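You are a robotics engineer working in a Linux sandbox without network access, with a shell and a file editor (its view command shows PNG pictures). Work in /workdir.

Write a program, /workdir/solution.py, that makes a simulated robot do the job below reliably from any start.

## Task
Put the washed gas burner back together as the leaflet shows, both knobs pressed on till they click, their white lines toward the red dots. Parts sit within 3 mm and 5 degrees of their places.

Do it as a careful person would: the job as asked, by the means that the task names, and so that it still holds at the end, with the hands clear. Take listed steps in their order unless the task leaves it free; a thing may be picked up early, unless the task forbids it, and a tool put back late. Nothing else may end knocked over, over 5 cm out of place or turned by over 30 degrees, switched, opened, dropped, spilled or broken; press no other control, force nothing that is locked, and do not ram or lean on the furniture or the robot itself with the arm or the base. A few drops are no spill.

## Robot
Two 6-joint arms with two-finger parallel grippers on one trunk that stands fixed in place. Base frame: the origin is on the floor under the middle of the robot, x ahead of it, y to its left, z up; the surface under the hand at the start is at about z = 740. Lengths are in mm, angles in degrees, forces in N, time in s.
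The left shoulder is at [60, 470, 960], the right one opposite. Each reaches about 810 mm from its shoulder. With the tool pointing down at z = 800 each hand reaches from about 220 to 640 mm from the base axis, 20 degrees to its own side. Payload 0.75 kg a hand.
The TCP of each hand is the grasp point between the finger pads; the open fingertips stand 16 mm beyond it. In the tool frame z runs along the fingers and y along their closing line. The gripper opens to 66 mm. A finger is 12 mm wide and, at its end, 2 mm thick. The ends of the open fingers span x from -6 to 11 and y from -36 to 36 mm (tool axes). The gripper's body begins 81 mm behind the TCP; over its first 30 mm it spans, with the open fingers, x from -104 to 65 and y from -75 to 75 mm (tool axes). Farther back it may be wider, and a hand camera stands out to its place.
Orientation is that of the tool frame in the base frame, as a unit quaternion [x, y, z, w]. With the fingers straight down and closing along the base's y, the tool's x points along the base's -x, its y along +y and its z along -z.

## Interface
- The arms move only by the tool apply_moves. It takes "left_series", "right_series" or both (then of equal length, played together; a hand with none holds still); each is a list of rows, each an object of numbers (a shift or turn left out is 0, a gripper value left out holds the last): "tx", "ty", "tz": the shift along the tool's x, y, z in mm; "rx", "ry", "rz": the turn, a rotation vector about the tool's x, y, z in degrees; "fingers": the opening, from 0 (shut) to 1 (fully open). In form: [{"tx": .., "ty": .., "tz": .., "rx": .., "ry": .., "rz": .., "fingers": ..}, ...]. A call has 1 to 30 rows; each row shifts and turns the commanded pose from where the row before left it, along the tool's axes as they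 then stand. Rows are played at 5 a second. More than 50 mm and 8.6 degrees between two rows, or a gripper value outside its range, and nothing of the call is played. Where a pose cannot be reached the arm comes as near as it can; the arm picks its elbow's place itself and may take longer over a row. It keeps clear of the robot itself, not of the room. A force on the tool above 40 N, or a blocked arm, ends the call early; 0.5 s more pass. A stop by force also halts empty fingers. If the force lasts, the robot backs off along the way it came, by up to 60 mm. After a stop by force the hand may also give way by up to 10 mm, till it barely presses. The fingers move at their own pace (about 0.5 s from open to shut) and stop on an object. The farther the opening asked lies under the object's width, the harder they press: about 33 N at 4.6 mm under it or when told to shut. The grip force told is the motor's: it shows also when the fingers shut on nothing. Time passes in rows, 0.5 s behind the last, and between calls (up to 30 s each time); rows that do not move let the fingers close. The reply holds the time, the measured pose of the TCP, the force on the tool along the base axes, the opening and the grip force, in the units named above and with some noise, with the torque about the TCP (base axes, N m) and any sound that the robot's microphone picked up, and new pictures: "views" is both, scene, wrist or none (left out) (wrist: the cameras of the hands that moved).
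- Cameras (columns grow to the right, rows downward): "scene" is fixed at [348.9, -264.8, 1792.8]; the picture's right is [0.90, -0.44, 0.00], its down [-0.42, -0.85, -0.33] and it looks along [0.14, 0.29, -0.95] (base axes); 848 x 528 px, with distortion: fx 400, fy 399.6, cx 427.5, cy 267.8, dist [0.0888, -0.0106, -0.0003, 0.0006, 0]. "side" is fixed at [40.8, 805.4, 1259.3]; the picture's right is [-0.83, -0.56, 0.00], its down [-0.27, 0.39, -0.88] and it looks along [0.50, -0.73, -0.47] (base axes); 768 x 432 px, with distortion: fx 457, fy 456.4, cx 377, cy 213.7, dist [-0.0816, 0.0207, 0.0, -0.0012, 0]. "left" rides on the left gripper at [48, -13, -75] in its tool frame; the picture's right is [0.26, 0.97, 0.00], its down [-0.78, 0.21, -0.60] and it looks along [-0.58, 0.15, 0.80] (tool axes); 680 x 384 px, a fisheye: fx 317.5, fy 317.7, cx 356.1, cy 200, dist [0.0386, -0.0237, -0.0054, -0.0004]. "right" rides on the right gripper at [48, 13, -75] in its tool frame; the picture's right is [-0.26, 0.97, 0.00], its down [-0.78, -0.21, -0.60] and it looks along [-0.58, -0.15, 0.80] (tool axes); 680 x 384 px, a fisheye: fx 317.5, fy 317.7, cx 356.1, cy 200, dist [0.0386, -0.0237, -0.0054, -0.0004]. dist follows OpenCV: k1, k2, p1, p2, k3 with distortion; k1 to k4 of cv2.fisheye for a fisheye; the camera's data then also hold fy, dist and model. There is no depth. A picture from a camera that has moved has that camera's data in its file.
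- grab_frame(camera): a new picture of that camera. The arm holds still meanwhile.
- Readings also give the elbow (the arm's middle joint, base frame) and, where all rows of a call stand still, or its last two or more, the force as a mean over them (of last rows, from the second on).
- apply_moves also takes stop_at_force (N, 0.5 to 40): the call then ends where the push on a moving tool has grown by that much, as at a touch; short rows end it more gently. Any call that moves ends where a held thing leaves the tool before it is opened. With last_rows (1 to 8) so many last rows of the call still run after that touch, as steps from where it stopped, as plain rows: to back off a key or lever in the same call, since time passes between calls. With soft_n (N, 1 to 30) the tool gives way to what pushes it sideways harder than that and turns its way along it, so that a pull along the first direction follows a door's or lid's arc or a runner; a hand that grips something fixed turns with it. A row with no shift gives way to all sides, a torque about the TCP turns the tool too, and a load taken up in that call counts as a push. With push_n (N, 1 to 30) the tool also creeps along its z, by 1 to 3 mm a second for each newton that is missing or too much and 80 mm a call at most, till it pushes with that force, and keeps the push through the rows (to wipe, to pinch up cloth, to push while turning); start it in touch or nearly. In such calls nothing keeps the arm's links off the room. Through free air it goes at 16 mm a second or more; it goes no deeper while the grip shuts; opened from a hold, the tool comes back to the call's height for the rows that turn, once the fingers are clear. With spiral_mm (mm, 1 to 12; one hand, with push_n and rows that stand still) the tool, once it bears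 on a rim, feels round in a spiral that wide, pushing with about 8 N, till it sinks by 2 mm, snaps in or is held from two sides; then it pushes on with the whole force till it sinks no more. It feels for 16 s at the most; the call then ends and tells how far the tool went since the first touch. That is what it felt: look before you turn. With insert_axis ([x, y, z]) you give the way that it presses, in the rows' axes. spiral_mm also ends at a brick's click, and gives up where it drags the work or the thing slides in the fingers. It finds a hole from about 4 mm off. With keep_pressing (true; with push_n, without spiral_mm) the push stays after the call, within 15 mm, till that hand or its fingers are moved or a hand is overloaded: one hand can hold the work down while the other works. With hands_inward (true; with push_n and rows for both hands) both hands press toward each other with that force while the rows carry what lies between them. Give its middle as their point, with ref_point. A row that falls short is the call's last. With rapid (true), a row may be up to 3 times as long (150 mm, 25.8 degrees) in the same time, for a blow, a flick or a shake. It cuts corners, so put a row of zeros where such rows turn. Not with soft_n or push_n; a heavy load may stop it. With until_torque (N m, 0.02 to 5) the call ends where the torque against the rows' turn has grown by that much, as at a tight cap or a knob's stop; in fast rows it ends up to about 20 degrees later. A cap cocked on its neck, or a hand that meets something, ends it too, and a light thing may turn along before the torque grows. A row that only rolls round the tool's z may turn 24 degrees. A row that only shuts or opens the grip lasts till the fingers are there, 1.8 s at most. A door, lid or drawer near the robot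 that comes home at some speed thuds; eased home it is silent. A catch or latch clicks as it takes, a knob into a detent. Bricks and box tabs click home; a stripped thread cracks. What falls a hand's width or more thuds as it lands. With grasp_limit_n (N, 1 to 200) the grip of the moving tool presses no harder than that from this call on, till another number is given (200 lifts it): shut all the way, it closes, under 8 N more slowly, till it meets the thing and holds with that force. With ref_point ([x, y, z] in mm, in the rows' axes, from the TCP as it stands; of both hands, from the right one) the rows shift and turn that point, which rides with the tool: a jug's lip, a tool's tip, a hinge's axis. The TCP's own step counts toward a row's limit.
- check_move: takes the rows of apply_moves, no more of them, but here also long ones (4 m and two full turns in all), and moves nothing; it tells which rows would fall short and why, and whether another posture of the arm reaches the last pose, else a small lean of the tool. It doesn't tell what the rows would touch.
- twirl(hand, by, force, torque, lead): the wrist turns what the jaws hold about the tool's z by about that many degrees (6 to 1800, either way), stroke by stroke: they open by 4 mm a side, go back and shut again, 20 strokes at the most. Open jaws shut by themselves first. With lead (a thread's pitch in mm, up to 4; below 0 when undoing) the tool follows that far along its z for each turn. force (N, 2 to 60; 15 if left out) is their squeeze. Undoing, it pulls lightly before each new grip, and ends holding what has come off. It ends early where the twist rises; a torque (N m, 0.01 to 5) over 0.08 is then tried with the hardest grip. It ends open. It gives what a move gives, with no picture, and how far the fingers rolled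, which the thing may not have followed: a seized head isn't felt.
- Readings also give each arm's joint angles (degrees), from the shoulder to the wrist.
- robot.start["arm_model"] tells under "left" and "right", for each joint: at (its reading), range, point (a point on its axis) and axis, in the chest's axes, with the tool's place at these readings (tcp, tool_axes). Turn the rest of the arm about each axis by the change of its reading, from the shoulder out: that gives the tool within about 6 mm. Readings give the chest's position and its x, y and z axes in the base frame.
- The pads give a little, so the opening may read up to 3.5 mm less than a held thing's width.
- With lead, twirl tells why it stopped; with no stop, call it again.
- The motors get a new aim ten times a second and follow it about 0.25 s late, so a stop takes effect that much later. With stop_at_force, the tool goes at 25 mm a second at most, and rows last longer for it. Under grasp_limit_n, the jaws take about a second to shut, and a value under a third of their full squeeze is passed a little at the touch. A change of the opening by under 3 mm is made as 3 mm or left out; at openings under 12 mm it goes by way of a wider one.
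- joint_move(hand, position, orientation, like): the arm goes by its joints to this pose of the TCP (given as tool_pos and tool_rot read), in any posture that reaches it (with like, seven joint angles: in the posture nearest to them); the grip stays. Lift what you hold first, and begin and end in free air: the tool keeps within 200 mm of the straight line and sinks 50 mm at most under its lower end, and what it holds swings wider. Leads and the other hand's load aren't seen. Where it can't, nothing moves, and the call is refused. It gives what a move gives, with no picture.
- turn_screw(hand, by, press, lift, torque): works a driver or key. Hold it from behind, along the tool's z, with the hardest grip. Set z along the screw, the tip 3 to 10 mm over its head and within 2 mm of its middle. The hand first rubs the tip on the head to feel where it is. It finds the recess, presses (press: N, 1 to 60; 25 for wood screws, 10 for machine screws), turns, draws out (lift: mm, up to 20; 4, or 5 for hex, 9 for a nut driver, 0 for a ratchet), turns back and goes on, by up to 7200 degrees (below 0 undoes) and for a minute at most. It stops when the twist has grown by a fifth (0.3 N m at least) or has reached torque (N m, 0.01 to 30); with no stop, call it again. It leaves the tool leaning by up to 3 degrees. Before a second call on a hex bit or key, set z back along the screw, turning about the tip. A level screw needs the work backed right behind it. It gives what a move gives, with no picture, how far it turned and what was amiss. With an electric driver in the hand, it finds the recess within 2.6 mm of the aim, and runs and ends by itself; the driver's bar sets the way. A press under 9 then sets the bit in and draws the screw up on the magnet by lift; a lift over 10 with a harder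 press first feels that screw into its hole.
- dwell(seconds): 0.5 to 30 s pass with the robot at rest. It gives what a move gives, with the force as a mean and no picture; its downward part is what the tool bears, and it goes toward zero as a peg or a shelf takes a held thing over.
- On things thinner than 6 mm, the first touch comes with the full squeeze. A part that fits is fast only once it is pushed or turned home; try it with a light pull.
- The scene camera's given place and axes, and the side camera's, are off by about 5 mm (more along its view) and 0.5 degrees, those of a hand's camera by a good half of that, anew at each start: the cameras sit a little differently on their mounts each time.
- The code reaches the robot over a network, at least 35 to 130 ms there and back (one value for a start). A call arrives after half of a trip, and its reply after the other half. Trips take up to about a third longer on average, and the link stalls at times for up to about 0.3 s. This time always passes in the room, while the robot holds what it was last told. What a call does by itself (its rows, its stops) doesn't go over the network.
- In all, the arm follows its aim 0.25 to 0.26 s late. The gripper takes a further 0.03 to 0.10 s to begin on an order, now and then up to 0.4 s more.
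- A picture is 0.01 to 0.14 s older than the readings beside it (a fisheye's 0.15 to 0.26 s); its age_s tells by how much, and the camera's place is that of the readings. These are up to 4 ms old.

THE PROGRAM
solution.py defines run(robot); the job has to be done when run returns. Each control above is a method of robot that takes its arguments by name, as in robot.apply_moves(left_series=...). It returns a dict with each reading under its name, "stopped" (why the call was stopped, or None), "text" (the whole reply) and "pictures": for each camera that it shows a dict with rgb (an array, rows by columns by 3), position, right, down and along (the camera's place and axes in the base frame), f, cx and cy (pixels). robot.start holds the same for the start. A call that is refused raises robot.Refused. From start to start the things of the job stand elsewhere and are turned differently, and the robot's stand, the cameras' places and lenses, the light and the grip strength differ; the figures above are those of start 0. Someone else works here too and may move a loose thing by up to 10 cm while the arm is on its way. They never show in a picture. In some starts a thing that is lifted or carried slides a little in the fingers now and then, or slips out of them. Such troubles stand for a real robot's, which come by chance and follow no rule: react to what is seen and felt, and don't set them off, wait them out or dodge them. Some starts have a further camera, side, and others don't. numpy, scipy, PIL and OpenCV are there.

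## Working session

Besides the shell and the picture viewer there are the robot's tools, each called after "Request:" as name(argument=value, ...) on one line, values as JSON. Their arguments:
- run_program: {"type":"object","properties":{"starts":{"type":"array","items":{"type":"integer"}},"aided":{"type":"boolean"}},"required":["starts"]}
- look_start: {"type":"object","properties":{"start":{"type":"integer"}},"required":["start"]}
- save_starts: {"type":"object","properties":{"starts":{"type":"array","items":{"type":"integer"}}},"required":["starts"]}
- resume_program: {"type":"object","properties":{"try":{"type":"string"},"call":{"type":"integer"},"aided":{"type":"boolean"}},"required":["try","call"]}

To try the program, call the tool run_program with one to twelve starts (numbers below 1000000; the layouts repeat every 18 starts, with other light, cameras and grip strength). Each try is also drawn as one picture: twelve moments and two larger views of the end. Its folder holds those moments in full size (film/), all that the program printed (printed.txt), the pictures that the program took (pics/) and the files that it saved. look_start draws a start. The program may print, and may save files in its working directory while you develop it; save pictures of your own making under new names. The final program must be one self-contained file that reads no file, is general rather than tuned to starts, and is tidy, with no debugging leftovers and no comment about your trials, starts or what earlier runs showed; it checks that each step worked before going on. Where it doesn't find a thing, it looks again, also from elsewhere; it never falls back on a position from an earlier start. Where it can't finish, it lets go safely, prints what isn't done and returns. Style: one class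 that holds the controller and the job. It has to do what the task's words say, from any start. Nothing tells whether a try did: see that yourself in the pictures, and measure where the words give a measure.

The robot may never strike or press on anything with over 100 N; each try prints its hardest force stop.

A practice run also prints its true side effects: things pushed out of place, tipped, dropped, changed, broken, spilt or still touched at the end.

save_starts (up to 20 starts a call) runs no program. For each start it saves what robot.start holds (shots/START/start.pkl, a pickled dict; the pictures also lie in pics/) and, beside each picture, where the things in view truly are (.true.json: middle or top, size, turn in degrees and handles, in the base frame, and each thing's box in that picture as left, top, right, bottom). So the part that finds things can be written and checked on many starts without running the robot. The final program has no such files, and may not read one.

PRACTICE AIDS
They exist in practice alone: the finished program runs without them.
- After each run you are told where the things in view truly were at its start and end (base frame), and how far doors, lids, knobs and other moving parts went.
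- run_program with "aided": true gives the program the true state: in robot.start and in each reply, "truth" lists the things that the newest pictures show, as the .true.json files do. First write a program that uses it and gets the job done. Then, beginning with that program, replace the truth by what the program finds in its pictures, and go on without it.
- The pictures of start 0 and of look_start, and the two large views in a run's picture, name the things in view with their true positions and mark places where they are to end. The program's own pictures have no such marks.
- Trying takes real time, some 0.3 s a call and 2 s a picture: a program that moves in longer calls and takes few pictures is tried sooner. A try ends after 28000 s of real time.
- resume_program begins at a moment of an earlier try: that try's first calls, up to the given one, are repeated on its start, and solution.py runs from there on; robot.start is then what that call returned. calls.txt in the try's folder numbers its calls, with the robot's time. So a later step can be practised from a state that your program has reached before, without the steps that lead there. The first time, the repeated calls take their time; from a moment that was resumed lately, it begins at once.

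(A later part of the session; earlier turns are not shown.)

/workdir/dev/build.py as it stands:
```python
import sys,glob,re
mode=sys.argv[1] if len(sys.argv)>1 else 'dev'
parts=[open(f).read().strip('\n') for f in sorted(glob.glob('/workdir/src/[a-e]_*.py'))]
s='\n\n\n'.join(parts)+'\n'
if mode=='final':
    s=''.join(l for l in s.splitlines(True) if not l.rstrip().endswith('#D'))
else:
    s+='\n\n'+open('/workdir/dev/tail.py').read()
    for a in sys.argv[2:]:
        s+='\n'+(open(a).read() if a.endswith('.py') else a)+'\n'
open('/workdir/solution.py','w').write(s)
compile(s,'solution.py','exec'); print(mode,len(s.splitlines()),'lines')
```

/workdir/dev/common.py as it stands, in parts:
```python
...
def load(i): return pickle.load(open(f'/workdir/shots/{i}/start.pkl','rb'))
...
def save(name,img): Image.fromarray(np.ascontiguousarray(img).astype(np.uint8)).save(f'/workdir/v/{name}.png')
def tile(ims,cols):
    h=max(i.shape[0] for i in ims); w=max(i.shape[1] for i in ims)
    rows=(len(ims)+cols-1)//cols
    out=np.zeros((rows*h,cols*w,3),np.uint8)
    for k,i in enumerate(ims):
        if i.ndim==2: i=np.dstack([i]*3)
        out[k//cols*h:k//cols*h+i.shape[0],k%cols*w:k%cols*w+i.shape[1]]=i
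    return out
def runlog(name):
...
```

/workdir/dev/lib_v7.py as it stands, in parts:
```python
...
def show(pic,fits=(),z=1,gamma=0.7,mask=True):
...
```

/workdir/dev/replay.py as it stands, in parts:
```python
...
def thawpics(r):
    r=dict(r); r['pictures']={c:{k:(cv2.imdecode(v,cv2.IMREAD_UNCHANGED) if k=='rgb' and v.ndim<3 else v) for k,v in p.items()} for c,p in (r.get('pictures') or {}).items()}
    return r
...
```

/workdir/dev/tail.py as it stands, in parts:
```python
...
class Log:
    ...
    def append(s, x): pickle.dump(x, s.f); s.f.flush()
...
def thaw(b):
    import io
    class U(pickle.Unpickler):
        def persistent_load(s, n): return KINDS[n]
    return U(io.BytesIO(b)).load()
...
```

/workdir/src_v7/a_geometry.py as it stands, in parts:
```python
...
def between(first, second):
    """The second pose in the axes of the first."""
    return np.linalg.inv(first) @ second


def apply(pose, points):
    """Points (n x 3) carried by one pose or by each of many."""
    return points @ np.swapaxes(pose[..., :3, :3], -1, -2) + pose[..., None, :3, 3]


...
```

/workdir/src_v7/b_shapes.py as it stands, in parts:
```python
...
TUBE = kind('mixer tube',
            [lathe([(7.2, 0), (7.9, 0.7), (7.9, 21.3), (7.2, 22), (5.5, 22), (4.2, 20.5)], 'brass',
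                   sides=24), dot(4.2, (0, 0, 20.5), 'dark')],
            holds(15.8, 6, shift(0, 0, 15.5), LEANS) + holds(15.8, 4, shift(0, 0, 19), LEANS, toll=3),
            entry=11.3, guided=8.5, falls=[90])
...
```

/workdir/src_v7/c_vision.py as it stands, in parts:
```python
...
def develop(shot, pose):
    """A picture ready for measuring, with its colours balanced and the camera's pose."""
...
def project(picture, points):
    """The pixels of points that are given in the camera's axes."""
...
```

```bash
cd /workdir; cat dev/replay.py; cat dev/harvest19.py; cat dev/head.py 2>/dev/null; cat dev/x dev/n; ls; ls -la dev/h_019*
```

```text
from lib import *
import lib
def rlog(name):
    L=runlog(name)
    return L
def thawpics(r):
    r=dict(r); r['pictures']={c:{k:(cv2.imdecode(v,cv2.IMREAD_UNCHANGED) if k=='rgb' and v.ndim<3 else v) for k,v in p.items()} for c,p in (r.get('pictures') or {}).items()}
    return r
class Done(Exception): pass
class Mock:
    class Refused(Exception): pass
    def __init__(s,L,n=0,stop=None):
        s.L=L; s.n=n; s.start=thawpics(L[0][2]); s.stop=stop or len(L)-1; s.sent=[]
    def __getattr__(s,name):
        def call(**kw):
            if s.n>=s.stop: raise Done('end of log')
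            s.n+=1; n,k,r=s.L[s.n]
            if n!=name: raise Done(f'diverged at {s.n}: {name} vs {n}')
            if 'refused' in r: raise s.Refused(r['refused'])
            return thawpics(r)
        return call
KINDS = dict(BOWL=BOWL, TUBE=TUBE, HEAD=HEAD, RING=RING, CROWN=CROWN, CAP=CAP, PRONG=PRONG, KNOB=KNOB)
def thaw(b):
    import io
    class U(pickle.Unpickler):
        def persistent_load(s, n): return KINDS[n]
    return U(io.BytesIO(b)).load()
def rundir(name): return sorted(glob.glob(f'/workdir/runs/{name}*'))[-1]
def job(name,check=None,stop=None,verbose=True):
    L=runlog(name); M=Mock(L,stop=stop)
    lib.say=(lambda *a: print(M.n,*[('%.2f'%x if isinstance(x,float) else x) for x in a])) if verbose else (lambda *a:None)
    lib.checkpoint=lambda *a:None
    if check is None: return BurnerJob(M),M
    n,b=pickle.load(open(rundir(name)+'/check.pkl','rb'))[check]
    J=BurnerJob.__new__(BurnerJob); J.__dict__.update(thaw(b)); J.robot=M; M.n=n
    return J,M
def commands(L):
    """True commanded joints after each call, from the rows."""
    cmd={h:None for h in SHOULDERS}; out=[]
    rd=lambda r,h: np.array(r[h+'_joint angles'])[[0,1,3,4,5,6]]*JOINT_SIGNS[h]
    for h in cmd: cmd[h]=forward(h,rd(L[0][2],h))
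    for i,(n,k,r) in enumerate(L):
        if 'refused' in r: continue
        if n=='joint_move':
            T=shift(k['position']); T[:3,:3]=Rotation.from_quat(k['orientation']).as_matrix(); cmd[k['hand']]=T
            out.append((i,k['hand'],backward(k['hand'],T)[None],rd(r,k['hand']),r))
        if n=='apply_moves':
            for h in cmd:
                if h+'_series' in k:
                    Q=[backward(h,cmd[h])]
                    for row in k[h+'_series']:
                        cmd[h]=cmd[h]@twist([row.get(a,0) for a in ROW]); Q.append(backward(h,cmd[h]))
                    out.append((i,h,np.array(Q),rd(r,h),r))
    return out
FITS=[]
_fit=lib.fit
def spy(M):
    def f(picture,shape,expected,cov,start=None,others=(),reaches=(5,3,2,1.5),**k):
        r=_fit(picture,shape,expected,cov,start,others,reaches,**k); FITS.append((M.n,picture,shape,expected,r)); return r
    lib.fit=f
def sheet(calls,z=1,crop=None,cols=2,name='f',gamma=0.7,expected=True):
    ims=[]
    for n in calls:
        F=[f for f in FITS if f[0]==n]
        if not F: continue
        im=show(F[0][1],[f[4] for f in F],z,gamma)
        if expected:
            for f in F: overlay(im,f[1],f[2],f[3],z,(255,255,0))
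        if crop: im=im[crop[1]*z:crop[3]*z,crop[0]*z:crop[2]*z].copy()
        cv2.putText(im,str(n),(4,14),0,0.5,(255,255,255),1); ims.append(im)
    save(name,tile(ims,cols))
def resumed(name,stop=None,verbose=True):
    """Job as it stood at the start of a resumed try."""
    import re,base64,zlib
    src=open(rundir(name)+'/solution.py').read(); L=runlog(name)
    m=re.search(r"b64decode\(b'([^']*)'",src)
    if not m:
        J,M=job(name,stop=stop,verbose=verbose); spy(M); return J,M
    n=int(re.search(r'robot.n = (\d+)',src).group(1)); L=[L[0]]*n+L
    M=Mock(L,n,stop)
    lib.say=(lambda *a: print(M.n,*[('%.2f'%x if isinstance(x,float) else x) for x in a])) if verbose else (lambda *a:None)
    lib.checkpoint=lambda *a:None
    J=BurnerJob.__new__(BurnerJob); J.__dict__.update(thaw(zlib.decompress(base64.b64decode(m.group(1))))); J.robot=M; spy(M)
    return J,M
def play(f,*a):
    try: f(*a)
    except (Done,Setback) as e: print('ended:',repr(e))
def replay_body(run,stop=None):
    import re
    J,M=resumed(run,stop)
    src=open(rundir(run)+'/solution.py').read()
    body=src[src.index('job.robot = robot; robot.n'):].split('\n',1)[1]
    import textwrap
    g=dict(vars(lib)); g.update(job=J,robot=M,say=lib.say,checkpoint=lambda *a:None)
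    play(exec,textwrap.dedent(body),g)
    return J,M
def fromcheck(run,check,stop,verbose=False):
    J,M=job(run,check,stop=stop,verbose=verbose); spy(M)
    play(J.assemble,check+1 if isinstance(check,int) else 0)
    return J,M
# harvest all calls of _measure_held/_measure_placed/_measure in runs, with job state, for offline tests
from replay import *
import copy,io,lib
def freeze(d):
    class P(pickle.Pickler):
        def persistent_id(s, o):
            for n, k in KINDS.items():
                if o is k: return n
    f = io.BytesIO(); P(f).dump(d); return f.getvalue()
for run in sys.argv[1:]:
    out=[]
    J,M=job(run,'prepared',verbose=False)
    def wrap(name):
        f=getattr(BurnerJob,name)
        def g(self,*a,**k):
            d={k:v for k,v in vars(self).items() if k not in('robot','pass_tables','views') and not k.startswith('_')}
            args=[None if hasattr(x,'rgb') else x for x in a]
            pic=[x for x in a if hasattr(x,'rgb')][0]
            out.append((name,M.n,freeze((d,args,pic.pose))))
            return f(self,*a,**k)
        setattr(J,name,g.__get__(J))
    for n in ('_measure_held','_measure_placed','_measure'): wrap(n)
    M.stop=min(M.stop,{'019_start0':330,'019_start5':475}.get(run,10**6))
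    play(J.assemble)
    pickle.dump(out,open(f'/workdir/dev/h_{run}.pkl','wb')); print(run,len(out),M.n)
#!/bin/bash
cd /workdir/dev; { echo "from replay import *"; cat; } > /workdir/dev/_x.py; python _x.py "$@"
#!/bin/bash
d=$(ls -d /workdir/runs/${1}* | tail -1); grep -v '^ *File\|^    [a-z~^]\| move ' $d/notes.txt | sed 's/  */ /g' | cut -c1-170
dev
pics
runs
shots
solution.py
src
src_v5
src_v6
src_v7
start0
v
-rw-r--r-- 1 agent agent  4227317 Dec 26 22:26 dev/h_019_start0.pkl
-rw-r--r-- 1 agent agent 11335399 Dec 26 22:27 dev/h_019_start12.pkl
-rw-r--r-- 1 agent agent  6873409 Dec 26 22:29 dev/h_019_start13.pkl
-rw-r--r-- 1 agent agent 12777759 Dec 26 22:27 dev/h_019_start2.pkl
-rw-r--r-- 1 agent agent 12969458 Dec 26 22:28 dev/h_019_start3.pkl
-rw-r--r-- 1 agent agent  5562896 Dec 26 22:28 dev/h_019_start5.pkl
-rw-r--r-- 1 agent agent  9821769 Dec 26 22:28 dev/h_019_start7.pkl
-rw-r--r-- 1 agent agent 10806822 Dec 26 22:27 dev/h_019_start9.pkl
```

```bash
cd /workdir; cat dev/lib.py; cat dev/common.py; ls runs | tail -20; ls runs/019_start0*; cat dev/resume.py; cat dev/t_plan.py
```

```text
import sys,pickle,glob,time,json,os
import numpy as np,cv2
from PIL import Image
np.set_printoptions(precision=2,suppress=True,linewidth=190)
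say=lambda *a: None
exec(''.join(open(f).read() for f in sorted(glob.glob('/workdir/src/[a-d]_*.py'))))
from common import load,truth,save,tile,runlog,pics
def reading(L,i):
    while 'left_tool_pos' not in L[i][2]: i-=1
    return L[i][2]
def toolpose(r,h):
    T=shift(r[h+'_tool_pos']); T[:3,:3]=Rotation.from_quat(r[h+'_tool_rot']).as_matrix(); return T
def show(pic,fits=(),z=1,gamma=0.7,mask=True):
    im=(255*np.clip(pic.rgb/255.,0,1)**gamma).astype(np.uint8)
    if mask: im[cv2.Canny(pic.free*255,50,100)>0]=(0,128,255)
    im=cv2.resize(im,None,fx=z,fy=z,interpolation=cv2.INTER_CUBIC)
    for f in fits:
        if f.count:
            for u,g in zip(f.uv,f.good):
                x,y=np.round((u+0.5)*z-0.5).astype(int); cv2.circle(im,(int(x),int(y)),0 if z<3 else 1,(0,255,0) if g else (255,0,255),-1)
    return im
def overlay(im,pic,shape,pose,z=1,col=(0,255,0)):
    S=outline(pic,shape,pose,2); uv=project(pic,apply(between(pic.pose,pose),S.points))
    for u in uv:
        x,y=np.round((u+0.5)*z-0.5).astype(int); cv2.circle(im,(int(x),int(y)),0,col,-1)
NAMES={'drip bowl':BOWL,'mixer tube':TUBE,'burner head':HEAD,'flame ring':RING,'burner crown':CROWN,'burner cap':CAP,'pan prong':PRONG,'gas knob':KNOB}
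def true_things(TH):
    out=[];B=None
    for t in TH:
        n=t['name']
        if n=='boiling ring': B=shift(*t['centre'][:2],PLATE)@turn('z',t['yaw']+90)@shift(19,0,0)
        elif n in NAMES:
            k=NAMES[n]; T=shift(*t['centre'][:2],t['foot_top_z'][0])@turn('z',t['yaw']+(90 if k is KNOB else 0))
            if k is PRONG: T=shift(*t['centre'][:2],744)@turn('z',t['yaw'])@shift(23,0,0)
            out.append((k,T))
    return B,out
import pickle, json, numpy as np, cv2
from PIL import Image
def load(i): return pickle.load(open(f'/workdir/shots/{i}/start.pkl','rb'))
def truth(i,cam='scene'): return json.load(open(f'/workdir/shots/{i}/pics/000_{cam}.true.json'))['things']
def save(name,img): Image.fromarray(np.ascontiguousarray(img).astype(np.uint8)).save(f'/workdir/v/{name}.png')
def tile(ims,cols):
    h=max(i.shape[0] for i in ims); w=max(i.shape[1] for i in ims)
    rows=(len(ims)+cols-1)//cols
    out=np.zeros((rows*h,cols*w,3),np.uint8)
    for k,i in enumerate(ims):
        if i.ndim==2: i=np.dstack([i]*3)
        out[k//cols*h:k//cols*h+i.shape[0],k%cols*w:k%cols*w+i.shape[1]]=i
    return out
def runlog(name):
    import glob
    d=sorted(glob.glob(f'/workdir/runs/{name}*'))[-1]
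    import os
    if os.path.exists(d+'/log.pkl'): return pickle.load(open(d+'/log.pkl','rb'))
    f=open(d+'/log.pks','rb'); L=[]
    try:
        while True: L.append(pickle.load(f))
    except (EOFError,pickle.UnpicklingError): return L
def pics(L):
    out=[]
    for i,(n,k,r) in enumerate(L):
        for c,p in (r.get('pictures') or {}).items(): out.append((i,c,p))
    return out
def camT(p):
    R=np.array([p['right'],p['down'],p['along']],float).T
    u,_,v=np.linalg.svd(R); T=np.eye(4); T[:3,:3]=u@v; T[:3,3]=p['position']; return T
def proj_c(p,X):
    X=np.asarray(X,float); d=p['dist']
    x,y,z=X[...,0],X[...,1],X[...,2]
    if p['model']=='fisheye':
        r=np.hypot(x,y)+1e-9; t=np.arctan2(r,z); t2=t*t
        s=t*(1+t2*(d[0]+t2*(d[1]+t2*(d[2]+t2*d[3]))))/r
        u,v=x*s,y*s
    else:
        x=x/z;y=y/z;r2=x*x+y*y; k=1+r2*(d[0]+r2*(d[1]+r2*d[4]))
        u=x*k+2*d[2]*x*y+d[3]*(r2+2*x*x); v=y*k+d[2]*(r2+2*y*y)+2*d[3]*x*y
    return np.stack([p['cx']+p['f']*u,p['cy']+p['fy']*v],-1)
def proj(p,X,T=None):
    if T is None: T=camT(p)
    return proj_c(p,(np.asarray(X,float)-T[:3,3])@T[:3,:3])
def rays_c(p,uv):
    uv=np.asarray(uv,float); d=p['dist']
    a=np.stack([(uv[...,0]-p['cx'])/p['f'],(uv[...,1]-p['cy'])/p['fy']],-1)
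    rd=np.linalg.norm(a,axis=-1)+1e-9; t=rd.copy()
    for _ in range(20):
        t2=t*t; t=rd/(1+t2*(d[0]+t2*(d[1]+t2*(d[2]+t2*d[3]))))
    return np.concatenate([a*(np.sin(t)/rd)[...,None],np.cos(t)[...,None]],-1)
def rect(p,O,ex,ey,nx,ny,T=None):
    g=np.asarray(O,float)+np.arange(nx)[None,:,None]*np.asarray(ex,float)+np.arange(ny)[:,None,None]*np.asarray(ey,float)
    uv=proj(p,g,T).astype(np.float32)
    return cv2.remap(p['rgb'],uv[...,0],uv[...,1],cv2.INTER_CUBIC)
015_start5
015_start7
015_start9
016_start0
017_start0
017_start5
018_start0
018_start1
018_start2
018_start3
018_start4
018_start5
019_start0
019_start12
019_start13
019_start2
019_start3
019_start5
019_start7
019_start9
calls.txt
check.pkl
film
film.png
log.pks
notes.txt
pics
printed.txt
solution.py
import sys,pickle,glob,base64,zlib,subprocess
run,name=sys.argv[1],sys.argv[2]
d=sorted(glob.glob(f'/workdir/runs/{run}*'))[-1]
C=pickle.load(open(d+'/check.pkl','rb')); key=int(name) if name.isdigit() else name
n,b=C[key]
body=sys.argv[3] if len(sys.argv)>3 else f'job.assemble({key+1 if name.isdigit() else 0})'
if body.endswith('.py'): body=open(body).read().replace('\n','\n    ')
code=f'''
def main(robot):
    import base64, zlib
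    job = BurnerJob.__new__(BurnerJob)
    job.__dict__.update(thaw(zlib.decompress(base64.b64decode({base64.b64encode(zlib.compress(b))!r}))))
    job.robot = robot; robot.n = {n}
    {body}
'''
open('/tmp/res.py','w').write(code)
subprocess.run(['python','/workdir/dev/build.py','dev','/tmp/res.py'])
print('resume try',d.split('/')[-1],'call',n)
from lib import *
import sys
class R: pass
def world(i):
    r=R(); r.start=load(i); J=BurnerJob(r); B,TH=true_things(truth(i)); J.state[24:]=*B[:3,3],heading(B)
    s=r.start['pictures']['scene']; J._find_fixtures(develop(s,camera_pose(s)))
    tr=[t for t in truth(i) if 'tray' in t['name']]
    if len(tr)==2: J.trays=[shift(*t['centre'][:2],740)@turn('z',t['yaw']+90) for t in tr]
    J.parts=[Record(kind=k,pose=T,home=T,seat=None,dropped=False,touched=False,known=True,spurned=np.zeros((2,k.grasps[...,0,0].size))) for k,T in TH]
    return J
def gname(k,g):
    h=k.holds[g//len(k.spins)]; c=(h.tool@PAD)[:3,3]
    return '%d'%round(float(tilt(h.tool@turn('x',180))))+(('e' if h.width>10 else 'f')+'%d'%round(c[2])+('^' if h.tool[2,0]>0.05 else '') if k is PRONG else '')
def simulate(J,part,seat):
    k=part.kind; txt=''
    for n in range(9):
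        try: m=J._plan(part,J.base@seat)
        except Setback as e:
            txt+='FAIL'; part.pose=J.base@seat; break
        if n==0: txt+='(%.1f)'%m.cost
        act=m.act.__name__
        if act in('_put','_set_down'):
            m.arm.held=None; part.pose=m.pose
            if act=='_put': break
            txt+='_'
        else:
            arm=m.arm
            for a in J.arms: a.held=None
            arm.held=part; part.grasp=m.grasp; part.grip=np.linalg.inv(k.grasps.reshape(-1,4,4)[m.grasp])
            txt+=('>' if act=='_pass' else '')+arm.name[0].upper()+gname(k,m.grasp)
    for a in J.arms: a.held=None
    part.seat=seat
    return txt
if __name__=='__main__':
  tables={}
  for i in map(int,sys.argv[1:]) if len(sys.argv)>1 else range(18):
    J=world(i); J.pass_tables=tables; out=[]; t=time.time()
    for k,seat in STEPS:
        if not [p for p in J.parts if p.kind is k and p.seat is None]: continue
        out.append(k.name.split()[-1][:2]+simulate(J,J._choose(k,seat),seat))
    print(i,'%.0fs'%(time.time()-t),' '.join(out),flush=True)
```

```bash
cd /workdir; for s in 2 3 7 9 12 13; do echo == $s; dev/n 019_start$s | grep -E 'MOVE|inserted|sits|SETBACK|placed|checkpoint' | awk '/checkpoint 6/{f=1} f' | grep -v checkpoint | sed 's/ q \[.*//' | cut -c1-120; done | head -230
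```

```text
== 2
 338 561 MOVE pan prong _pick right 4.44 168 38.00
 369 596 MOVE pan prong _put right 2.88 168 38.00
 387 629 inserted 0 [0. 0.] [-0.77 1.09 2.44 0.94 0.06 -0.19] False
 388 629 sits 2.17 [-0.4 1.82 1.99] 1.94 -0.07
 392 633 placed pan prong 0.92 0.92 63 [-0.8 0.05 0.06 -0.01 -1.44 -0.81]
 392 633 sits 0.31 [-0.8 0.05 0.06] 1.44 -0.81
 395 642 MOVE pan prong _pick right 0.46 5 10.00
 433 681 MOVE pan prong _put right 0.13 5 10.00
 435 687 MOVE pan prong _put right 0.21 5 10.00
 449 702 inserted 0 [0. 0.] [ 0.7 0.23 2.33 -0.19 -1.3 -0.42] False
 450 702 sits 4.05 [ 3.38 -0.17 3.13] 5.01 -0.14
 460 711 inserted 1 [1. 0.5] [-2.06 0.39 20.44 0.09 0.56 0.01] False
 470 720 inserted 2 [1.5 1. ] [-3.75 1.14 20.01 -0.02 0.4 -0.09] False
 480 729 inserted 3 [0.5 1.25] [-3.4 -0.69 20.08 0.26 0.41 -0.11] False
 490 738 inserted 4 [-1.25 0.5 ] [ 1.4 -0.4 18.36 -0.17 0.09 0. ] False
 501 748 inserted 5 [ 1.5 -0.25] [-3.41 2.9 19.58 0.07 0.99 -0.13] False
 511 757 inserted 6 [-0.75 1. ] [ 0.32 -1.28 19.17 0.02 0.07 0.01] False
 521 766 inserted 7 [1.5 0. ] [-3.79 1.88 19.78 0.01 0.44 0.03] False
 531 775 inserted 8 [0. 1.25] [-2.43 -0.75 19.76 0.09 0.27 -0.01] False
 547 789 inserted 9 [-2.5 -1.75] [ 1.55 -0.07 1.88 -0.13 0.48 -0.07] False
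 548 789 sits 2.40 [ 1.52 -0.2 1.92] 0.51 -0.07
 552 794 placed pan prong 0.66 0.66 50 [ 0.15 0.57 -0.1 0.07 0.08 0.64]
 552 794 sits -0.02 [ 0.15 0.57 -0.1 ] 0.11 0.64
 554 799 MOVE pan prong _pick right 19.89 61 35.00
 563 815 SETBACK the fingers did not close on the pan prong
 566 824 MOVE pan prong _pick right 23.49 89 42.00
 588 846 MOVE pan prong _pass left 13.70 159 75.00
 612 894 MOVE pan prong _put left 8.87 159 75.00
 631 917 inserted 0 [0. 0.] [ 0.77 -1.65 2.83 -1.18 -0.47 0.04] False
 632 917 sits 1.70 [ 0.24 -1.26 1.54] 0.18 0.42
 636 922 placed pan prong 0.74 0.74 131 [-0.02 -0.43 1.16 0.12 -1.68 0.01]
 636 922 sits 1.46 [-0.02 -0.43 1.16] 1.69 0.01
 641 939 MOVE pan prong _pick right 15.86 168 38.00
 672 973 MOVE pan prong _pass left 13.23 147 120.00
 696 1023 MOVE pan prong _pass right 8.12 169 44.00
 728 1071 SETBACK the fingers did not close on the pan prong
 728 1071 MOVE pan prong _pass right 8.23 153 38.00
 758 1119 MOVE pan prong _put right 2.86 153 38.00
 768 1134 inserted 0 [0. 0.] [-0.11 -1.71 16.47 0.34 -0.03 -0.36] False
 780 1145 inserted 1 [0. 0.] [ 0.56 -2.49 16.64 -0.98 -0.04 -0.19] False
 792 1155 inserted 2 [0.25 1. ] [ 1.13 -3.78 16.92 -1.26 -0.07 0.01] False
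 804 1166 inserted 3 [0.75 0.25] [-0.33 -1.92 17.31 -0.74 -0.07 -0.47] False
 815 1176 inserted 4 [-0.75 0.75] [ 1.28 -1.69 17.5 -0.67 -0.16 -0.35] False
 834 1193 inserted 5 [ 0.5 -1.75] [-2.51 -1.27 3.69 -2.15 0.29 -0.13] False
 850 1207 inserted 6 [ 0.25 -2. ] [-1.19 -0.16 -0.15 -0.46 0.2 -0.09] False
 851 1207 sits -0.13 [-0.91 -0.86 -0.31] 0.78 -0.28
 855 1212 placed pan prong 0.52 0.52 81 [-0.24 -0.47 -0.05 0.31 -0.29 -0.15]
 855 1212 SETBACK the pan prong is not seen on its seat
 862 1236 sits 4.98 [-0.2 -0.56 4.53] 2.48 2.95
 862 1236 MOVE pan prong _pick left 0.82 7 28.00
 897 1268 MOVE pan prong _put left 0.46 7 28.00
 914 1284 inserted 0 [0. 0.] [-1.59 -0.41 0.65 0.02 1.3 0.03] False
 915 1284 sits 1.87 [-1.8 -0.47 0.46] 1.47 0.25
 919 1289 placed pan prong 0.72 0.72 39 [-0.1 0.43 0.04 -0.43 -0.13 0.85]
 919 1289 sits 0.09 [-0.1 0.43 0.04] 0.45 0.85
 921 1295 MOVE knob _pick left 4.35 31 35.00
 924 1307 SETBACK the knob is no longer where it was
 928 1316 MOVE knob _pick left 4.28 212 35.00
 946 1342 SETBACK the fingers did not close on the knob
 948 1348 MOVE knob _pick left 7.48 34 35.00
 967 1379 SETBACK the fingers did not close on the knob
 969 1383 MOVE knob _pick left 7.85 34 35.00
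 986 1404 MOVE knob _put left 3.32 34 35.00
1010 1438 inserted 0 [0. 0.] [ 1.23 -0.87 -2.14 0.27 -1.19 0.41] True
1015 1442 placed knob 0.87 0.87 83 [-0.65 1.54 -0.2 -0.04 -0.43 -0.63]
1015 1442 sits -0.05 [-0.65 1.54 -0.2 ] 0.44 -0.63
1018 1450 MOVE knob _pick left 4.85 142 10.00
1041 1477 MOVE knob _put left 2.23 142 10.00
1066 1505 inserted 0 [0. 0.] [ 1.67 0.1 -1.84 -1.08 -1.59 0.91] True
1071 1509 placed knob 0.60 0.60 90 [-0.48 1. -0.31 -0.51 -0.1 0.07]
1071 1509 sits -0.14 [-0.48 1. -0.31] 0.52 0.07
== 3
 642 826 MOVE pan prong _pick right 5.56 168 38.00
 672 857 MOVE pan prong _put right 3.56 168 38.00
 689 886 inserted 0 [0. 0.] [ 0.37 1.02 0.45 -0.2 0.12 -0.42] False
 690 886 sits 0.73 [0.58 1.17 0.56] 0.26 -0.79
 694 891 placed pan prong 0.67 1.00 67 [ 0.61 -0.03 0.27 0.1 -3.41 -1.55]
 694 891 sits 0.88 [ 0.61 -0.03 0.27] 3.41 -1.55
 697 899 MOVE pan prong _pick right 0.28 5 10.00
 734 935 MOVE pan prong _put right 0.09 5 10.00
 749 951 inserted 0 [0. 0.] [-1.79 0.38 1.07 -0.31 0.45 -0.37] False
 750 951 sits 1.91 [-1.75 0.65 1.27] 0.69 -0.36
 754 955 placed pan prong 0.74 0.74 53 [ 0.11 0.63 -0.1 0.22 0. 0.09]
 754 955 sits -0.08 [ 0.11 0.63 -0.1 ] 0.22 0.09
 756 960 MOVE pan prong _pick right 20.33 125 10.00
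 779 981 MOVE pan prong _pass left 17.24 59 110.00
 804 1027 MOVE pan prong _pass right 12.92 143 150.00
 829 1071 MOVE pan prong _pass left 8.61 153 38.00
 860 1118 MOVE pan prong _put left 2.62 153 38.00
 878 1143 inserted 0 [0. 0.] [-1.71 -1.38 1.26 -1.2 0.49 -0.37] False
 879 1143 sits 2.52 [-2.07 -2.39 1.05] 3.21 -0.55
 883 1147 placed pan prong 0.72 0.72 69 [-0.04 0.21 -0.07 -0.32 0.21 0.94]
 883 1147 sits 0.17 [-0.04 0.21 -0.07] 0.38 0.94
 888 1163 MOVE pan prong _pick right 12.09 46 20.00
 916 1188 MOVE pan prong _pass left 11.87 147 120.00
 941 1234 MOVE pan prong _pass right 7.59 169 44.00
 968 1274 MOVE pan prong _put right 2.17 169 44.00
 983 1292 inserted 0 [0. 0.] [ 0.23 -1.3 0.62 0.87 0.23 -0.44] False
 984 1292 sits 0.97 [ 0.12 -1.13 0.7 ] 1.21 -0.48
 988 1296 placed pan prong 0.64 0.89 119 [ 0.02 -1.34 0.07 2.36 -3.45 -0.89]
 988 1296 sits 0.85 [ 0.02 -1.34 0.07] 4.18 -0.89
 993 1313 MOVE knob _pick left 4.03 140 10.00
1010 1336 SETBACK the fingers did not close on the knob
1012 1339 MOVE knob _pick left 4.99 60 20.00
1026 1355 MOVE knob _put left 3.19 60 20.00
1046 1378 inserted 0 [0. 0.] [ 0.84 -0.67 0.29 0.15 -0.58 0.25] True
1051 1382 placed knob 0.83 0.83 145 [ 0.17 0.06 0.15 0.78 -0.42 -1.49]
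1051 1382 sits 0.45 [0.17 0.06 0.15] 0.89 -1.49
1053 1388 MOVE knob _pick left 5.45 55 20.00
1069 1409 MOVE knob _put left 2.28 55 20.00
1080 1424 inserted 0 [0. 0.] [ 0.34 -0.66 11.88 -0.21 0.18 0.27] False
1092 1434 inserted 1 [ 0. -1.] [-0.26 -1.19 10.71 -0.25 0.09 -0.15] False
1108 1446 inserted 2 [ 1. -0.25] [ 0.55 -1.64 3.39 0.32 0.78 -0.65] False
1120 1456 inserted 3 [1.25 0.25] [ 1.04 -0.76 10.31 -0.76 0.09 -0.65] False
1139 1471 inserted 4 [0. 1.5] [ 0.29 -0.47 -1.42 -1.09 -0.37 -1.03] True
1144 1475 placed knob 0.95 0.95 148 [-0.03 0.05 0.28 -0.05 -0.6 -0.54]
1144 1475 sits 0.48 [-0.03 0.05 0.28] 0.60 -0.54
== 7
 327 516 MOVE pan prong _pick right 6.01 155 50.00
 353 542 MOVE pan prong _put right 3.39 155 50.00
 369 562 inserted 0 [0. 0.] [ 0.3 1.73 -0.84 0.46 0.15 0.14] False
 370 562 sits 0.28 [ 0.46 1.8 -0.21] 0.55 -0.05
 374 566 placed pan prong 0.94 0.94 111 [ 0.34 0.15 0.17 -0.59 -1.51 -0.26]
 374 566 sits 0.48 [0.34 0.15 0.17] 1.62 -0.26
 376 572 MOVE pan prong _pick right 1.02 7 28.00
 412 607 MOVE pan prong _put right 0.36 7 28.00
 421 620 inserted 0 [0. 0.] [-1.93 0.21 17.29 -0.08 -0.22 -0.11] False
 438 636 inserted 1 [-1. -0.75] [-0.5 0.22 -0.1 -0.13 0.91 0.01] False
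 439 636 sits 0.45 [-0.09 0.54 -0.16] 0.63 0.00
 443 641 placed pan prong 0.46 0.62 53 [1.75 3.28 2.23 0.49 0.54 4.74]
 443 641 sits 2.77 [1.75 3.28 2.23] 0.73 4.74
 443 641 SETBACK the pan prong is not seen on its seat
 449 659 sits -2.35 [ 0.87 1.77 -2.89] 0.83 -2.75
 454 675 MOVE pan prong _pick right 18.73 125 10.00
 476 698 MOVE pan prong _pass left 15.65 58 90.00
 500 745 MOVE pan prong _pass right 11.45 145 150.00
 524 791 MOVE pan prong _pass left 7.04 3 10.00
 561 847 MOVE pan prong _put left 1.24 3 10.00
 577 867 inserted 0 [0. 0.] [ 0.25 -0.64 1.15 -0.23 0.01 -0.47] False
 578 867 sits 1.61 [ 0.04 -0.72 1.37] 0.26 -0.28
 582 872 placed pan prong 0.65 0.65 71 [-0.12 -0.08 0.11 0.39 -0.02 -0.85]
 582 872 sits 0.14 [-0.12 -0.08 0.11] 0.39 -0.85
 588 891 MOVE pan prong _pick right 14.04 88 35.00
 612 915 MOVE pan prong _pass left 10.09 174 75.00
 637 965 MOVE pan prong _put left 6.48 174 75.00
 650 992 inserted 0 [0. 0.] [-1.51 -0.18 15.96 0.13 0.21 -0.17] False
 660 1002 inserted 1 [-0.5 0. ] [ 0.05 0.83 16.93 0.31 0.35 -0.03] False
 678 1017 inserted 2 [0.5 0.75] [-0.49 -1.14 -1.13 0.61 0.96 0.09] False
 679 1017 sits 0.74 [-1.33 -1.41 -0.76] 1.57 -0.21
 683 1022 placed pan prong 0.46 0.93 112 [ 1.01 0.88 0.69 1.17 -3.19 -8.55]
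 683 1022 sits 1.34 [1.01 0.88 0.69] 3.39 -8.56
 683 1022 SETBACK the pan prong is not seen on its seat
 686 1031 sits 3.33 [-0.19 -0.43 2.87] 2.97 0.64
 689 1040 MOVE knob _pick left 1.89 118 0.00
 704 1060 MOVE knob _put left 1.45 118 0.00
 715 1077 inserted 0 [0. 0.] [ 1.29 -0.14 9.51 0.48 0.1 0.37] False
 733 1092 inserted 1 [-0.25 -0.25] [ 1.14 0.01 -2.37 -0.79 -0.73 0.08] True
 738 1097 placed knob 0.76 0.76 99 [ 0.19 -0.13 -0.1 0.03 -0.06 -0.07]
 738 1097 sits -0.07 [ 0.19 -0.13 -0.1 ] 0.07 -0.07
 741 1105 MOVE knob _pick left 1.94 119 0.00
 754 1120 MOVE knob _put left 1.57 119 0.00
 772 1142 inserted 0 [0. 0.] [ 0.89 0.16 -1.12 -0.2 -0.5 0.23] True
 777 1147 placed knob 0.74 0.74 103 [ 0.01 0.05 -0.08 -0.12 -0.3 0.49]
 777 1147 sits 0.02 [ 0.01 0.05 -0.08] 0.32 0.49
== 9
 330 520 MOVE pan prong _pick right 3.29 2 20.00
 369 556 MOVE pan prong _put right 3.47 2 20.00
 384 573 inserted 0 [0. 0.] [-0.42 0.54 -0.16 -0.07 -0.37 -0.15] False
 385 573 sits -0.08 [-0.04 0.43 -0.18] 0.56 -0.14
 389 578 placed pan prong 0.97 0.97 72 [-0.51 -0.24 0.02 0.21 -0.83 0.04]
 389 578 sits 0.18 [-0.51 -0.24 0.02] 0.85 0.04
 392 586 MOVE pan prong _pick right 0.07 4 0.00
 427 618 MOVE pan prong _put right 0.00 4 0.00
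 443 636 inserted 0 [0. 0.] [-0.55 0.52 0.6 -0.05 0.21 -0.01] False
 444 636 sits 0.79 [-0.32 0.48 0.6 ] 0.19 0.01
 448 640 placed pan prong 0.76 0.76 59 [-0.36 -0.11 0.03 0.13 -0.5 -0.81]
 448 640 sits 0.13 [-0.36 -0.11 0.03] 0.51 -0.81
 450 650 MOVE pan prong _pick right 12.11 68 35.00
 478 680 MOVE pan prong _put right 8.26 68 35.00
 489 699 inserted 0 [0. 0.] [ 4.58 0.06 17.23 -0.12 -0.92 -0.17] False
 498 707 inserted 1 [0.5 0.25] [ 2.81 -0.42 17.14 -0.36 -0.45 -0.02] False
 508 715 inserted 2 [ 0.25 -0.75] [ 1.56 -0.34 17.07 -0.09 -0.69 -0.12] False
 518 724 inserted 3 [-0.25 1. ] [ 4.75 0.41 17.49 0.09 0.17 -0.01] False
 528 732 inserted 4 [0. 1.25] [ 4.87 0.86 17.15 0.07 -0.17 -0.15] False
 539 742 inserted 5 [0.25 1.5 ] [ 4.11 1. 17.03 -0.09 -0.94 -0.23] False
 551 752 inserted 6 [ 1.5 -0.5] [ 2.36 -2.41 17.74 0.07 -0.87 -0.11] False
 560 759 inserted 7 [0. 1.25] [ 3.45 1.13 16.83 0.07 0.47 -0.09] False
 573 770 inserted 8 [2. 1.] [ 5.8 -0.96 16.77 0.11 -1.49 -0.1 ] False
 585 780 inserted 9 [0. 1.25] [ 3.46 1.36 16.8 0.08 -0.91 0.07] False
 586 782 SETBACK the pan prong does not go in
 586 782 MOVE pan prong _put right 13.85 68 35.00
 596 792 inserted 0 [0. 0.] [ 2.8 -0.05 15.92 -0.14 -0.19 -0.25] False
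 614 806 inserted 1 [-1. -0.5] [ 1.32 -0.14 -0.53 -0.07 -1.24 -0.17] False
 615 806 sits -0.08 [-0.96 0.03 -0.41] 0.34 -0.20
 619 810 placed pan prong 0.89 0.89 102 [-0.49 -0.08 -0.65 0.03 -0.81 -0.34]
 619 810 sits -0.51 [-0.49 -0.08 -0.65] 0.81 -0.34
 621 817 MOVE pan prong _pick right 3.39 3 10.00
 658 851 MOVE pan prong _pass left 13.58 147 120.00
 683 899 MOVE pan prong _pass right 8.00 153 38.00
 713 945 MOVE pan prong _put right 3.84 153 38.00
 723 960 inserted 0 [0. 0.] [-1.34 -1.42 17.51 0.13 0.03 -0.49] False
 734 969 inserted 1 [-0.5 0.25] [ 1.82 -2.94 17.69 -0.96 0.07 -0.09] False
 751 983 inserted 2 [-0.5 -0.75] [-0.7 -0.52 1.64 -0.76 0.1 -0.91] False
 752 983 sits 2.22 [-0.56 -2.23 1.85] 2.04 -0.87
 756 988 placed pan prong 0.80 0.80 84 [-0.81 -0.3 -0.27 -0.38 -0.86 -0.8 ]
 756 988 sits -0.09 [-0.81 -0.3 -0.27] 0.94 -0.80
 762 1009 MOVE knob _pick left 3.78 187 28.00
 779 1030 SETBACK the fingers did not close on the knob
 781 1037 MOVE knob _pick left 4.23 187 28.00
 798 1058 SETBACK the fingers did not close on the knob
 801 1066 MOVE knob _pick left 5.61 30 35.00
 818 1094 MOVE knob _put left 3.51 30 35.00
 839 1118 inserted 0 [0. 0.] [ 0.49 -2.33 -0.32 -1.28 0.1 -0.42] True
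 844 1122 placed knob 0.77 0.77 111 [ 0.31 0.61 -0.1 -0.91 0.35 0.24]
 844 1122 sits 0.22 [ 0.31 0.61 -0.1 ] 0.98 0.24
 847 1130 MOVE knob _pick left 2.10 119 0.00
 862 1150 MOVE knob _put left 1.90 119 0.00
 881 1172 inserted 0 [0. 0.] [ 1.13 -0.08 -0.64 -0.51 -0.23 0.23] True
 886 1176 placed knob 0.80 0.80 106 [ 0.34 -0.09 -0.07 -0.23 -0.3 0.08]
 886 1176 sits 0.05 [ 0.34 -0.09 -0.07] 0.37 0.08
== 12
 486 656 MOVE pan prong _pick right 4.71 154 44.00
 512 681 MOVE pan prong _put right 2.59 154 44.00
 528 699 inserted 0 [0. 0.] [ 0.15 1.76 -0.05 0.31 0.12 0.13] False
 529 699 sits 0.06 [ 0.02 1.1 -0.07] 0.77 0.15
 533 704 placed pan prong 0.89 0.89 108 [-0.05 0.19 0.03 -0.27 -0.08 -0.67]
 533 704 sits 0.06 [-0.05 0.19 0.03] 0.28 -0.67
 535 709 MOVE pan prong _pick right 0.91 6 20.00
 570 741 MOVE pan prong _put right 0.44 6 20.00
```

```bash
cd /workdir; grep -l "slipped out" runs/019*/notes.txt; grep -h -B6 -A12 "slipped out" runs/019_start3/notes.txt | cut -c1-200 | grep -v ' move '; dev/x <<'E'
L=runlog('019_start3')
print(L[0][2]['truth'][:30])
E
```

```text
runs/019_start0/notes.txt
runs/019_start13/notes.txt
runs/019_start2/notes.txt
runs/019_start3/notes.txt
 555   705    creep [2.09 4.09 6.86] stalled 0.00 push 2.10
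 556   705    creep [1.53 1.64 4.2 ] stalled 0.00 push 2.80
 557   706    creep [-0.25  0.15  1.85] stalled 0.00 push 3.40
 558   707    creep [-0.5  -0.79 -0.81] stalled 0.00 push 2.90
 559   708 closed 37.30 38
 560   710    !! ['stopped in row 5 (right hand): the held thing left the tool; the commanded pose is now the measured one']
 560   710 SETBACK the burner crown slipped out of the hand
 563   714 tray 0.99 135 [0.28 0.57]
 563   714 measure burner cap 0.99 71 [ 306.31 -362.15  743.55] 0.86 0.04 [ 0.39 -0.08 -0.14]
 563   714 measure burner crown 0.97 72 [ 371.26 -377.25  743.83] -5.41 3.31 [-0.69  1.16  0.11]
 563   714 sits -112.09 [-128.7  -375.34 -113.19] 3.31 -0.33
 563   714 MOVE burner crown _pick right 4.04 209 35.00 q [ 26.21  18.57 107.81 -13.59  72.72 -25.5 ]
 566   727 measure burner crown 0.91 113 [ 370.66 -378.28  744.03] -1.03 1.79 [-0.6  -1.03  0.2 ]
 568   729    creep [ 4.59 12.97 21.76] stalled 0.00 push 3.30
 569   730    creep [ 3.51 11.64 19.7 ] stalled 0.00 push 3.70
 570   730    creep [ 3.2   9.86 17.39] stalled 0.00 push 3.20
[{'name': 'boiling ring', 'centre': [475.0, -8.0, 791.0], 'size': [230.0, 302.0, 102.0], 'yaw': -90.0, 'tilt': 0, 'foot_top_z': [740.0, 842.0]}, {'name': 'drip bowl', 'centre': [506.0, 264.0, 752.0], 'size': [150.0, 150.0, 17.0], 'yaw': -85.0, 'tilt': 0, 'foot_top_z': [744.0, 761.0]}, {'name': 'mixer tube', 'centre': [437.0, 370.0, 755.0], 'size': [16.0, 16.0, 22.0], 'yaw': 21.0, 'tilt': 0, 'foot_top_z': [744.0, 766.0]}, {'name': 'mixer tube', 'centre': [556.0, 371.0, 755.0], 'size': [16.0, 16.0, 22.0], 'yaw': 101.0, 'tilt': 0, 'foot_top_z': [744.0, 766.0]}, {'name': 'burner head', 'centre': [355.0, 184.0, 770.0], 'size': [100.0, 100.0, 53.0], 'yaw': 7.0, 'tilt': 0, 'foot_top_z': [744.0, 797.0]}, {'name': 'flame ring',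 'centre': [375.0, -248.0, 750.0], 'size': [102.0, 102.0, 13.0], 'yaw': -144.0, 'tilt': 0, 'foot_top_z': [744.0, 757.0]}, {'name': 'burner crown', 'centre': [363.0, -381.0, 757.0], 'size': [38.0, 38.0, 26.0], 'yaw': -79.0, 'tilt': 0, 'foot_top_z': [744.0, 770.0]}, {'name': 'burner cap', 'centre': [298.0, -367.0, 753.0], 'size': [44.0, 44.0, 16.0], 'yaw': -110.0, 'tilt': 4, 'foot_top_z': [743.0, 763.0]}, {'name': 'pan prong', 'centre': [504.0, -227.0, 790.0], 'size': [66.0, 9.0, 93.0], 'yaw': -93.0, 'tilt': 2, 'foot_top_z': [742.0, 838.0]}, {'name': 'pan prong', 'centre': [564.0, -230.0, 790.0], 'size': [66.0, 9.0, 93.0], 'yaw': -93.0, 'tilt': 2, 'foot_top_z': [742.0, 838.0]}, {'name': 'pan prong', 'centre': [499.0, -326.0, 790.0], 'size': [66.0, 9.0, 93.0], 'yaw': -93.0, 'tilt': 2, 'foot_top_z': [742.0, 838.0]}, {'name': 'pan prong', 'centre': [558.0, -330.0, 790.0], 'size': [66.0, 9.0, 93.0], 'yaw': -93.0, 'tilt': 2, 'foot_top_z': [742.0, 838.0]}, {'name': 'gas knob', 'centre': [298.0, 316.0, 756.0], 'size': [38.0, 38.0, 24.0], 'yaw': 154.0, 'tilt': 0, 'foot_top_z': [744.0, 768.0]}, {'name': 'gas knob', 'centre': [364.0, 380.0, 756.0], 'size': [38.0, 38.0, 24.0], 'yaw': -42.0, 'tilt': 0, 'foot_top_z': [744.0, 768.0]}, {'name': 'cream bowl tray', 'centre': [444.0, 288.0, 746.0], 'size': [270.0, 330.0, 13.0], 'yaw': -85.0, 'tilt': 0, 'foot_top_z': [740.0, 753.0]}, {'name': 'cream prong tray', 'centre': [446.0, -283.0, 751.0], 'size': [270.0, 330.0, 22.0], 'yaw': -93.0, 'tilt': 0, 'foot_top_z': [740.0, 762.0]}]
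```

```bash
cd /workdir; grep -h -B3 -A8 "slipped out" runs/019_start0/notes.txt runs/019_start2/notes.txt | cut -c1-200 | grep -v ' move '; dev/x <<'E'
for run in ['019_start0','019_start2']:
    L=runlog(run)
    last=None
    for i,(n,k,r) in enumerate(L):
        if 'truth' in r and r['truth']:
            s=[(t['centre'],t['tilt']) for t in r['truth'] if t['name']=='mixer tube' and t['tilt']>20]
            if s and s!=last: print(run,i,n,s)
            last=s or last
E
```

```text
 101   217 held 0.95 0.95 56 [-0.54 -0.14  0.27  0.03  0.09 -0.  ] opening 14.00
 101   217 MOVE mixer tube _put left 3.22 183 28.00 q [ -2.97  35.14  94.38 -24.5   73.52 143.  ]
 102   220    !! ['stopped in row 9 (left hand): the held thing left the tool; the commanded pose is now the measured one']
 102   220 SETBACK the mixer tube slipped out of the hand
 105   226 tray 1.00 182 [ 0.11 -0.92]
 105   226 measure burner head 0.08 152 [427.09 270.06 743.76] 47.21 0.04 [ 9.61  7.84 -0.07]
 105   226 measure knob 0.95 60 [460.79 420.5  743.31] -0.71 0.06 [ 0.04 -0.27 -0.19]
 105   226 measure mixer tube 0.94 32 [432.74 344.92 743.22] 0.92 6.07 [-0.78 -1.27 -0.63]
 105   226 measure burner head 0.92 192 [478.7  305.39 742.9 ] 45.73 0.17 [ 0.18  1.21 -0.95]
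 105   226 sits -85.99 [-121.63  292.67  -86.83] 6.07 1.94
 105   226 MOVE mixer tube _pick left 5.95 189 28.00 q [-22.16  10.42 125.51  24.61  33.81 115.8 ]
--
 326   484 held 0.90 0.90 211 [ 0.1  -0.31  0.3  -0.04 -0.77 -0.39] opening 18.00
 326   484 MOVE flame ring _put right 4.73 510 42.00 q [46.02 53.96 48.09 -9.4  31.1  11.4 ]
 327   488    !! ['stopped in row 9 (right hand): the held thing left the tool; the commanded pose is now the measured one']
 327   488 SETBACK the flame ring slipped out of the hand
 333   512 tray 0.95 113 [-0.51  1.65]
 333   512 measure flame ring 0.16 19 [560.15  37.56 810.27] 0.36 0.53 [-1.26 -1.62  0.65]
 333   512 measure flame ring 0.26 38 [557.49  39.54 821.98] 140.50 179.38 [-0.92  0.36 -0.14]
 333   512 measure flame ring 0.18 57 [635.74 116.04 822.71] -86.79 179.47 [2.33 1.86 0.59]
 333   512 measure flame ring 0.26 31 [644.72  98.74 810.36] 0.55 1.82 [-0.68  5.56  0.74]
--
 181   331    creep [-0.    1.08 -0.02] stalled 0.00 push 2.10
 182   332 closed 23.10 24.20
 183   334    !! ['stopped in row 5 (left hand): the held thing left the tool; the commanded pose is now the measured one']
 183   334 SETBACK the burner head slipped out of the hand
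 186   341 tray 0.73 139 [ 0.49 -0.04]
 186   341 measure burner head 0.94 209 [453.93 146.34 743.02] 42.74 0.13 [-0.8   0.38 -1.39]
 186   341 sits -79.28 [-114.92  201.53  -79.39] 0.13 45.04
 186   341 MOVE burner head _pick left 4.49 1 50.00 q [-46.38  16.22  98.62  19.5   51.91 126.4 ]
 190   368 measure burner head 0.89 239 [453.81 145.14 743.64] 42.90 0.11 [-0.12 -1.2   0.62]
019_start0 102 apply_moves [([428.0, 351.0, 755.0], 180)]
019_start0 118 apply_moves [([429.0, 352.0, 756.0], 179)]
019_start0 119 apply_moves [([427.0, 351.0, 791.0], 179)]
019_start0 121 apply_moves [([543.0, 53.0, 865.0], 179)]
019_start0 123 apply_moves [([544.0, 55.0, 866.0], 179)]
019_start0 124 apply_moves [([545.0, 56.0, 865.0], 179)]
019_start0 125 apply_moves [([546.0, 56.0, 864.0], 179)]
019_start0 126 apply_moves [([545.0, 56.0, 858.0], 179)]
019_start0 127 apply_moves [([546.0, 56.0, 855.0], 179)]
019_start0 128 apply_moves [([545.0, 55.0, 851.0], 179)]
019_start0 129 apply_moves [([545.0, 54.0, 849.0], 179)]
019_start0 130 apply_moves [([545.0, 54.0, 847.0], 179)]
019_start0 131 apply_moves [([545.0, 54.0, 845.0], 179)]
019_start0 132 apply_moves [([545.0, 54.0, 843.0], 179)]
019_start0 133 apply_moves [([545.0, 54.0, 841.0], 179)]
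019_start0 137 apply_moves [([545.0, 54.0, 841.0], 180)]
```

```bash
cd /workdir; dev/x <<'E'
import lib_v7
L=runlog('019_start0')
H=pickle.load(open('h_019_start0.pkl','rb'))
ims=[]
for name,n,b in H:
    d,args,pp=thaw(b)
    part=args[0].held if name=='_measure_held' else args[0]
    if part.kind is TUBE and n<140:
        r=thawpics(L[n][2]); cam=list(r['pictures'])[0]; pic=develop(r['pictures'][cam],pp)
        uv=project(pic,apply(between(pic.pose,part.pose),np.array([[0,0,14.]])))[0].astype(int)
        dist=np.linalg.norm((pic.pose-part.pose)[:3,3]); h=int(18*317/dist)
        im=show(pic,mask=False)[max(uv[1]-h,0):uv[1]+h,max(uv[0]-h,0):uv[0]+h]
        if im.size==0: continue
        im=cv2.resize(im,(200,200),interpolation=cv2.INTER_CUBIC); cv2.putText(im,f'{n} {name[8:]} {dist:.0f}',(2,12),0,0.45,(255,0,0),1); ims.append(im)
save('f',tile(ims,6)); print(len(ims))
E
```

```text
9
```

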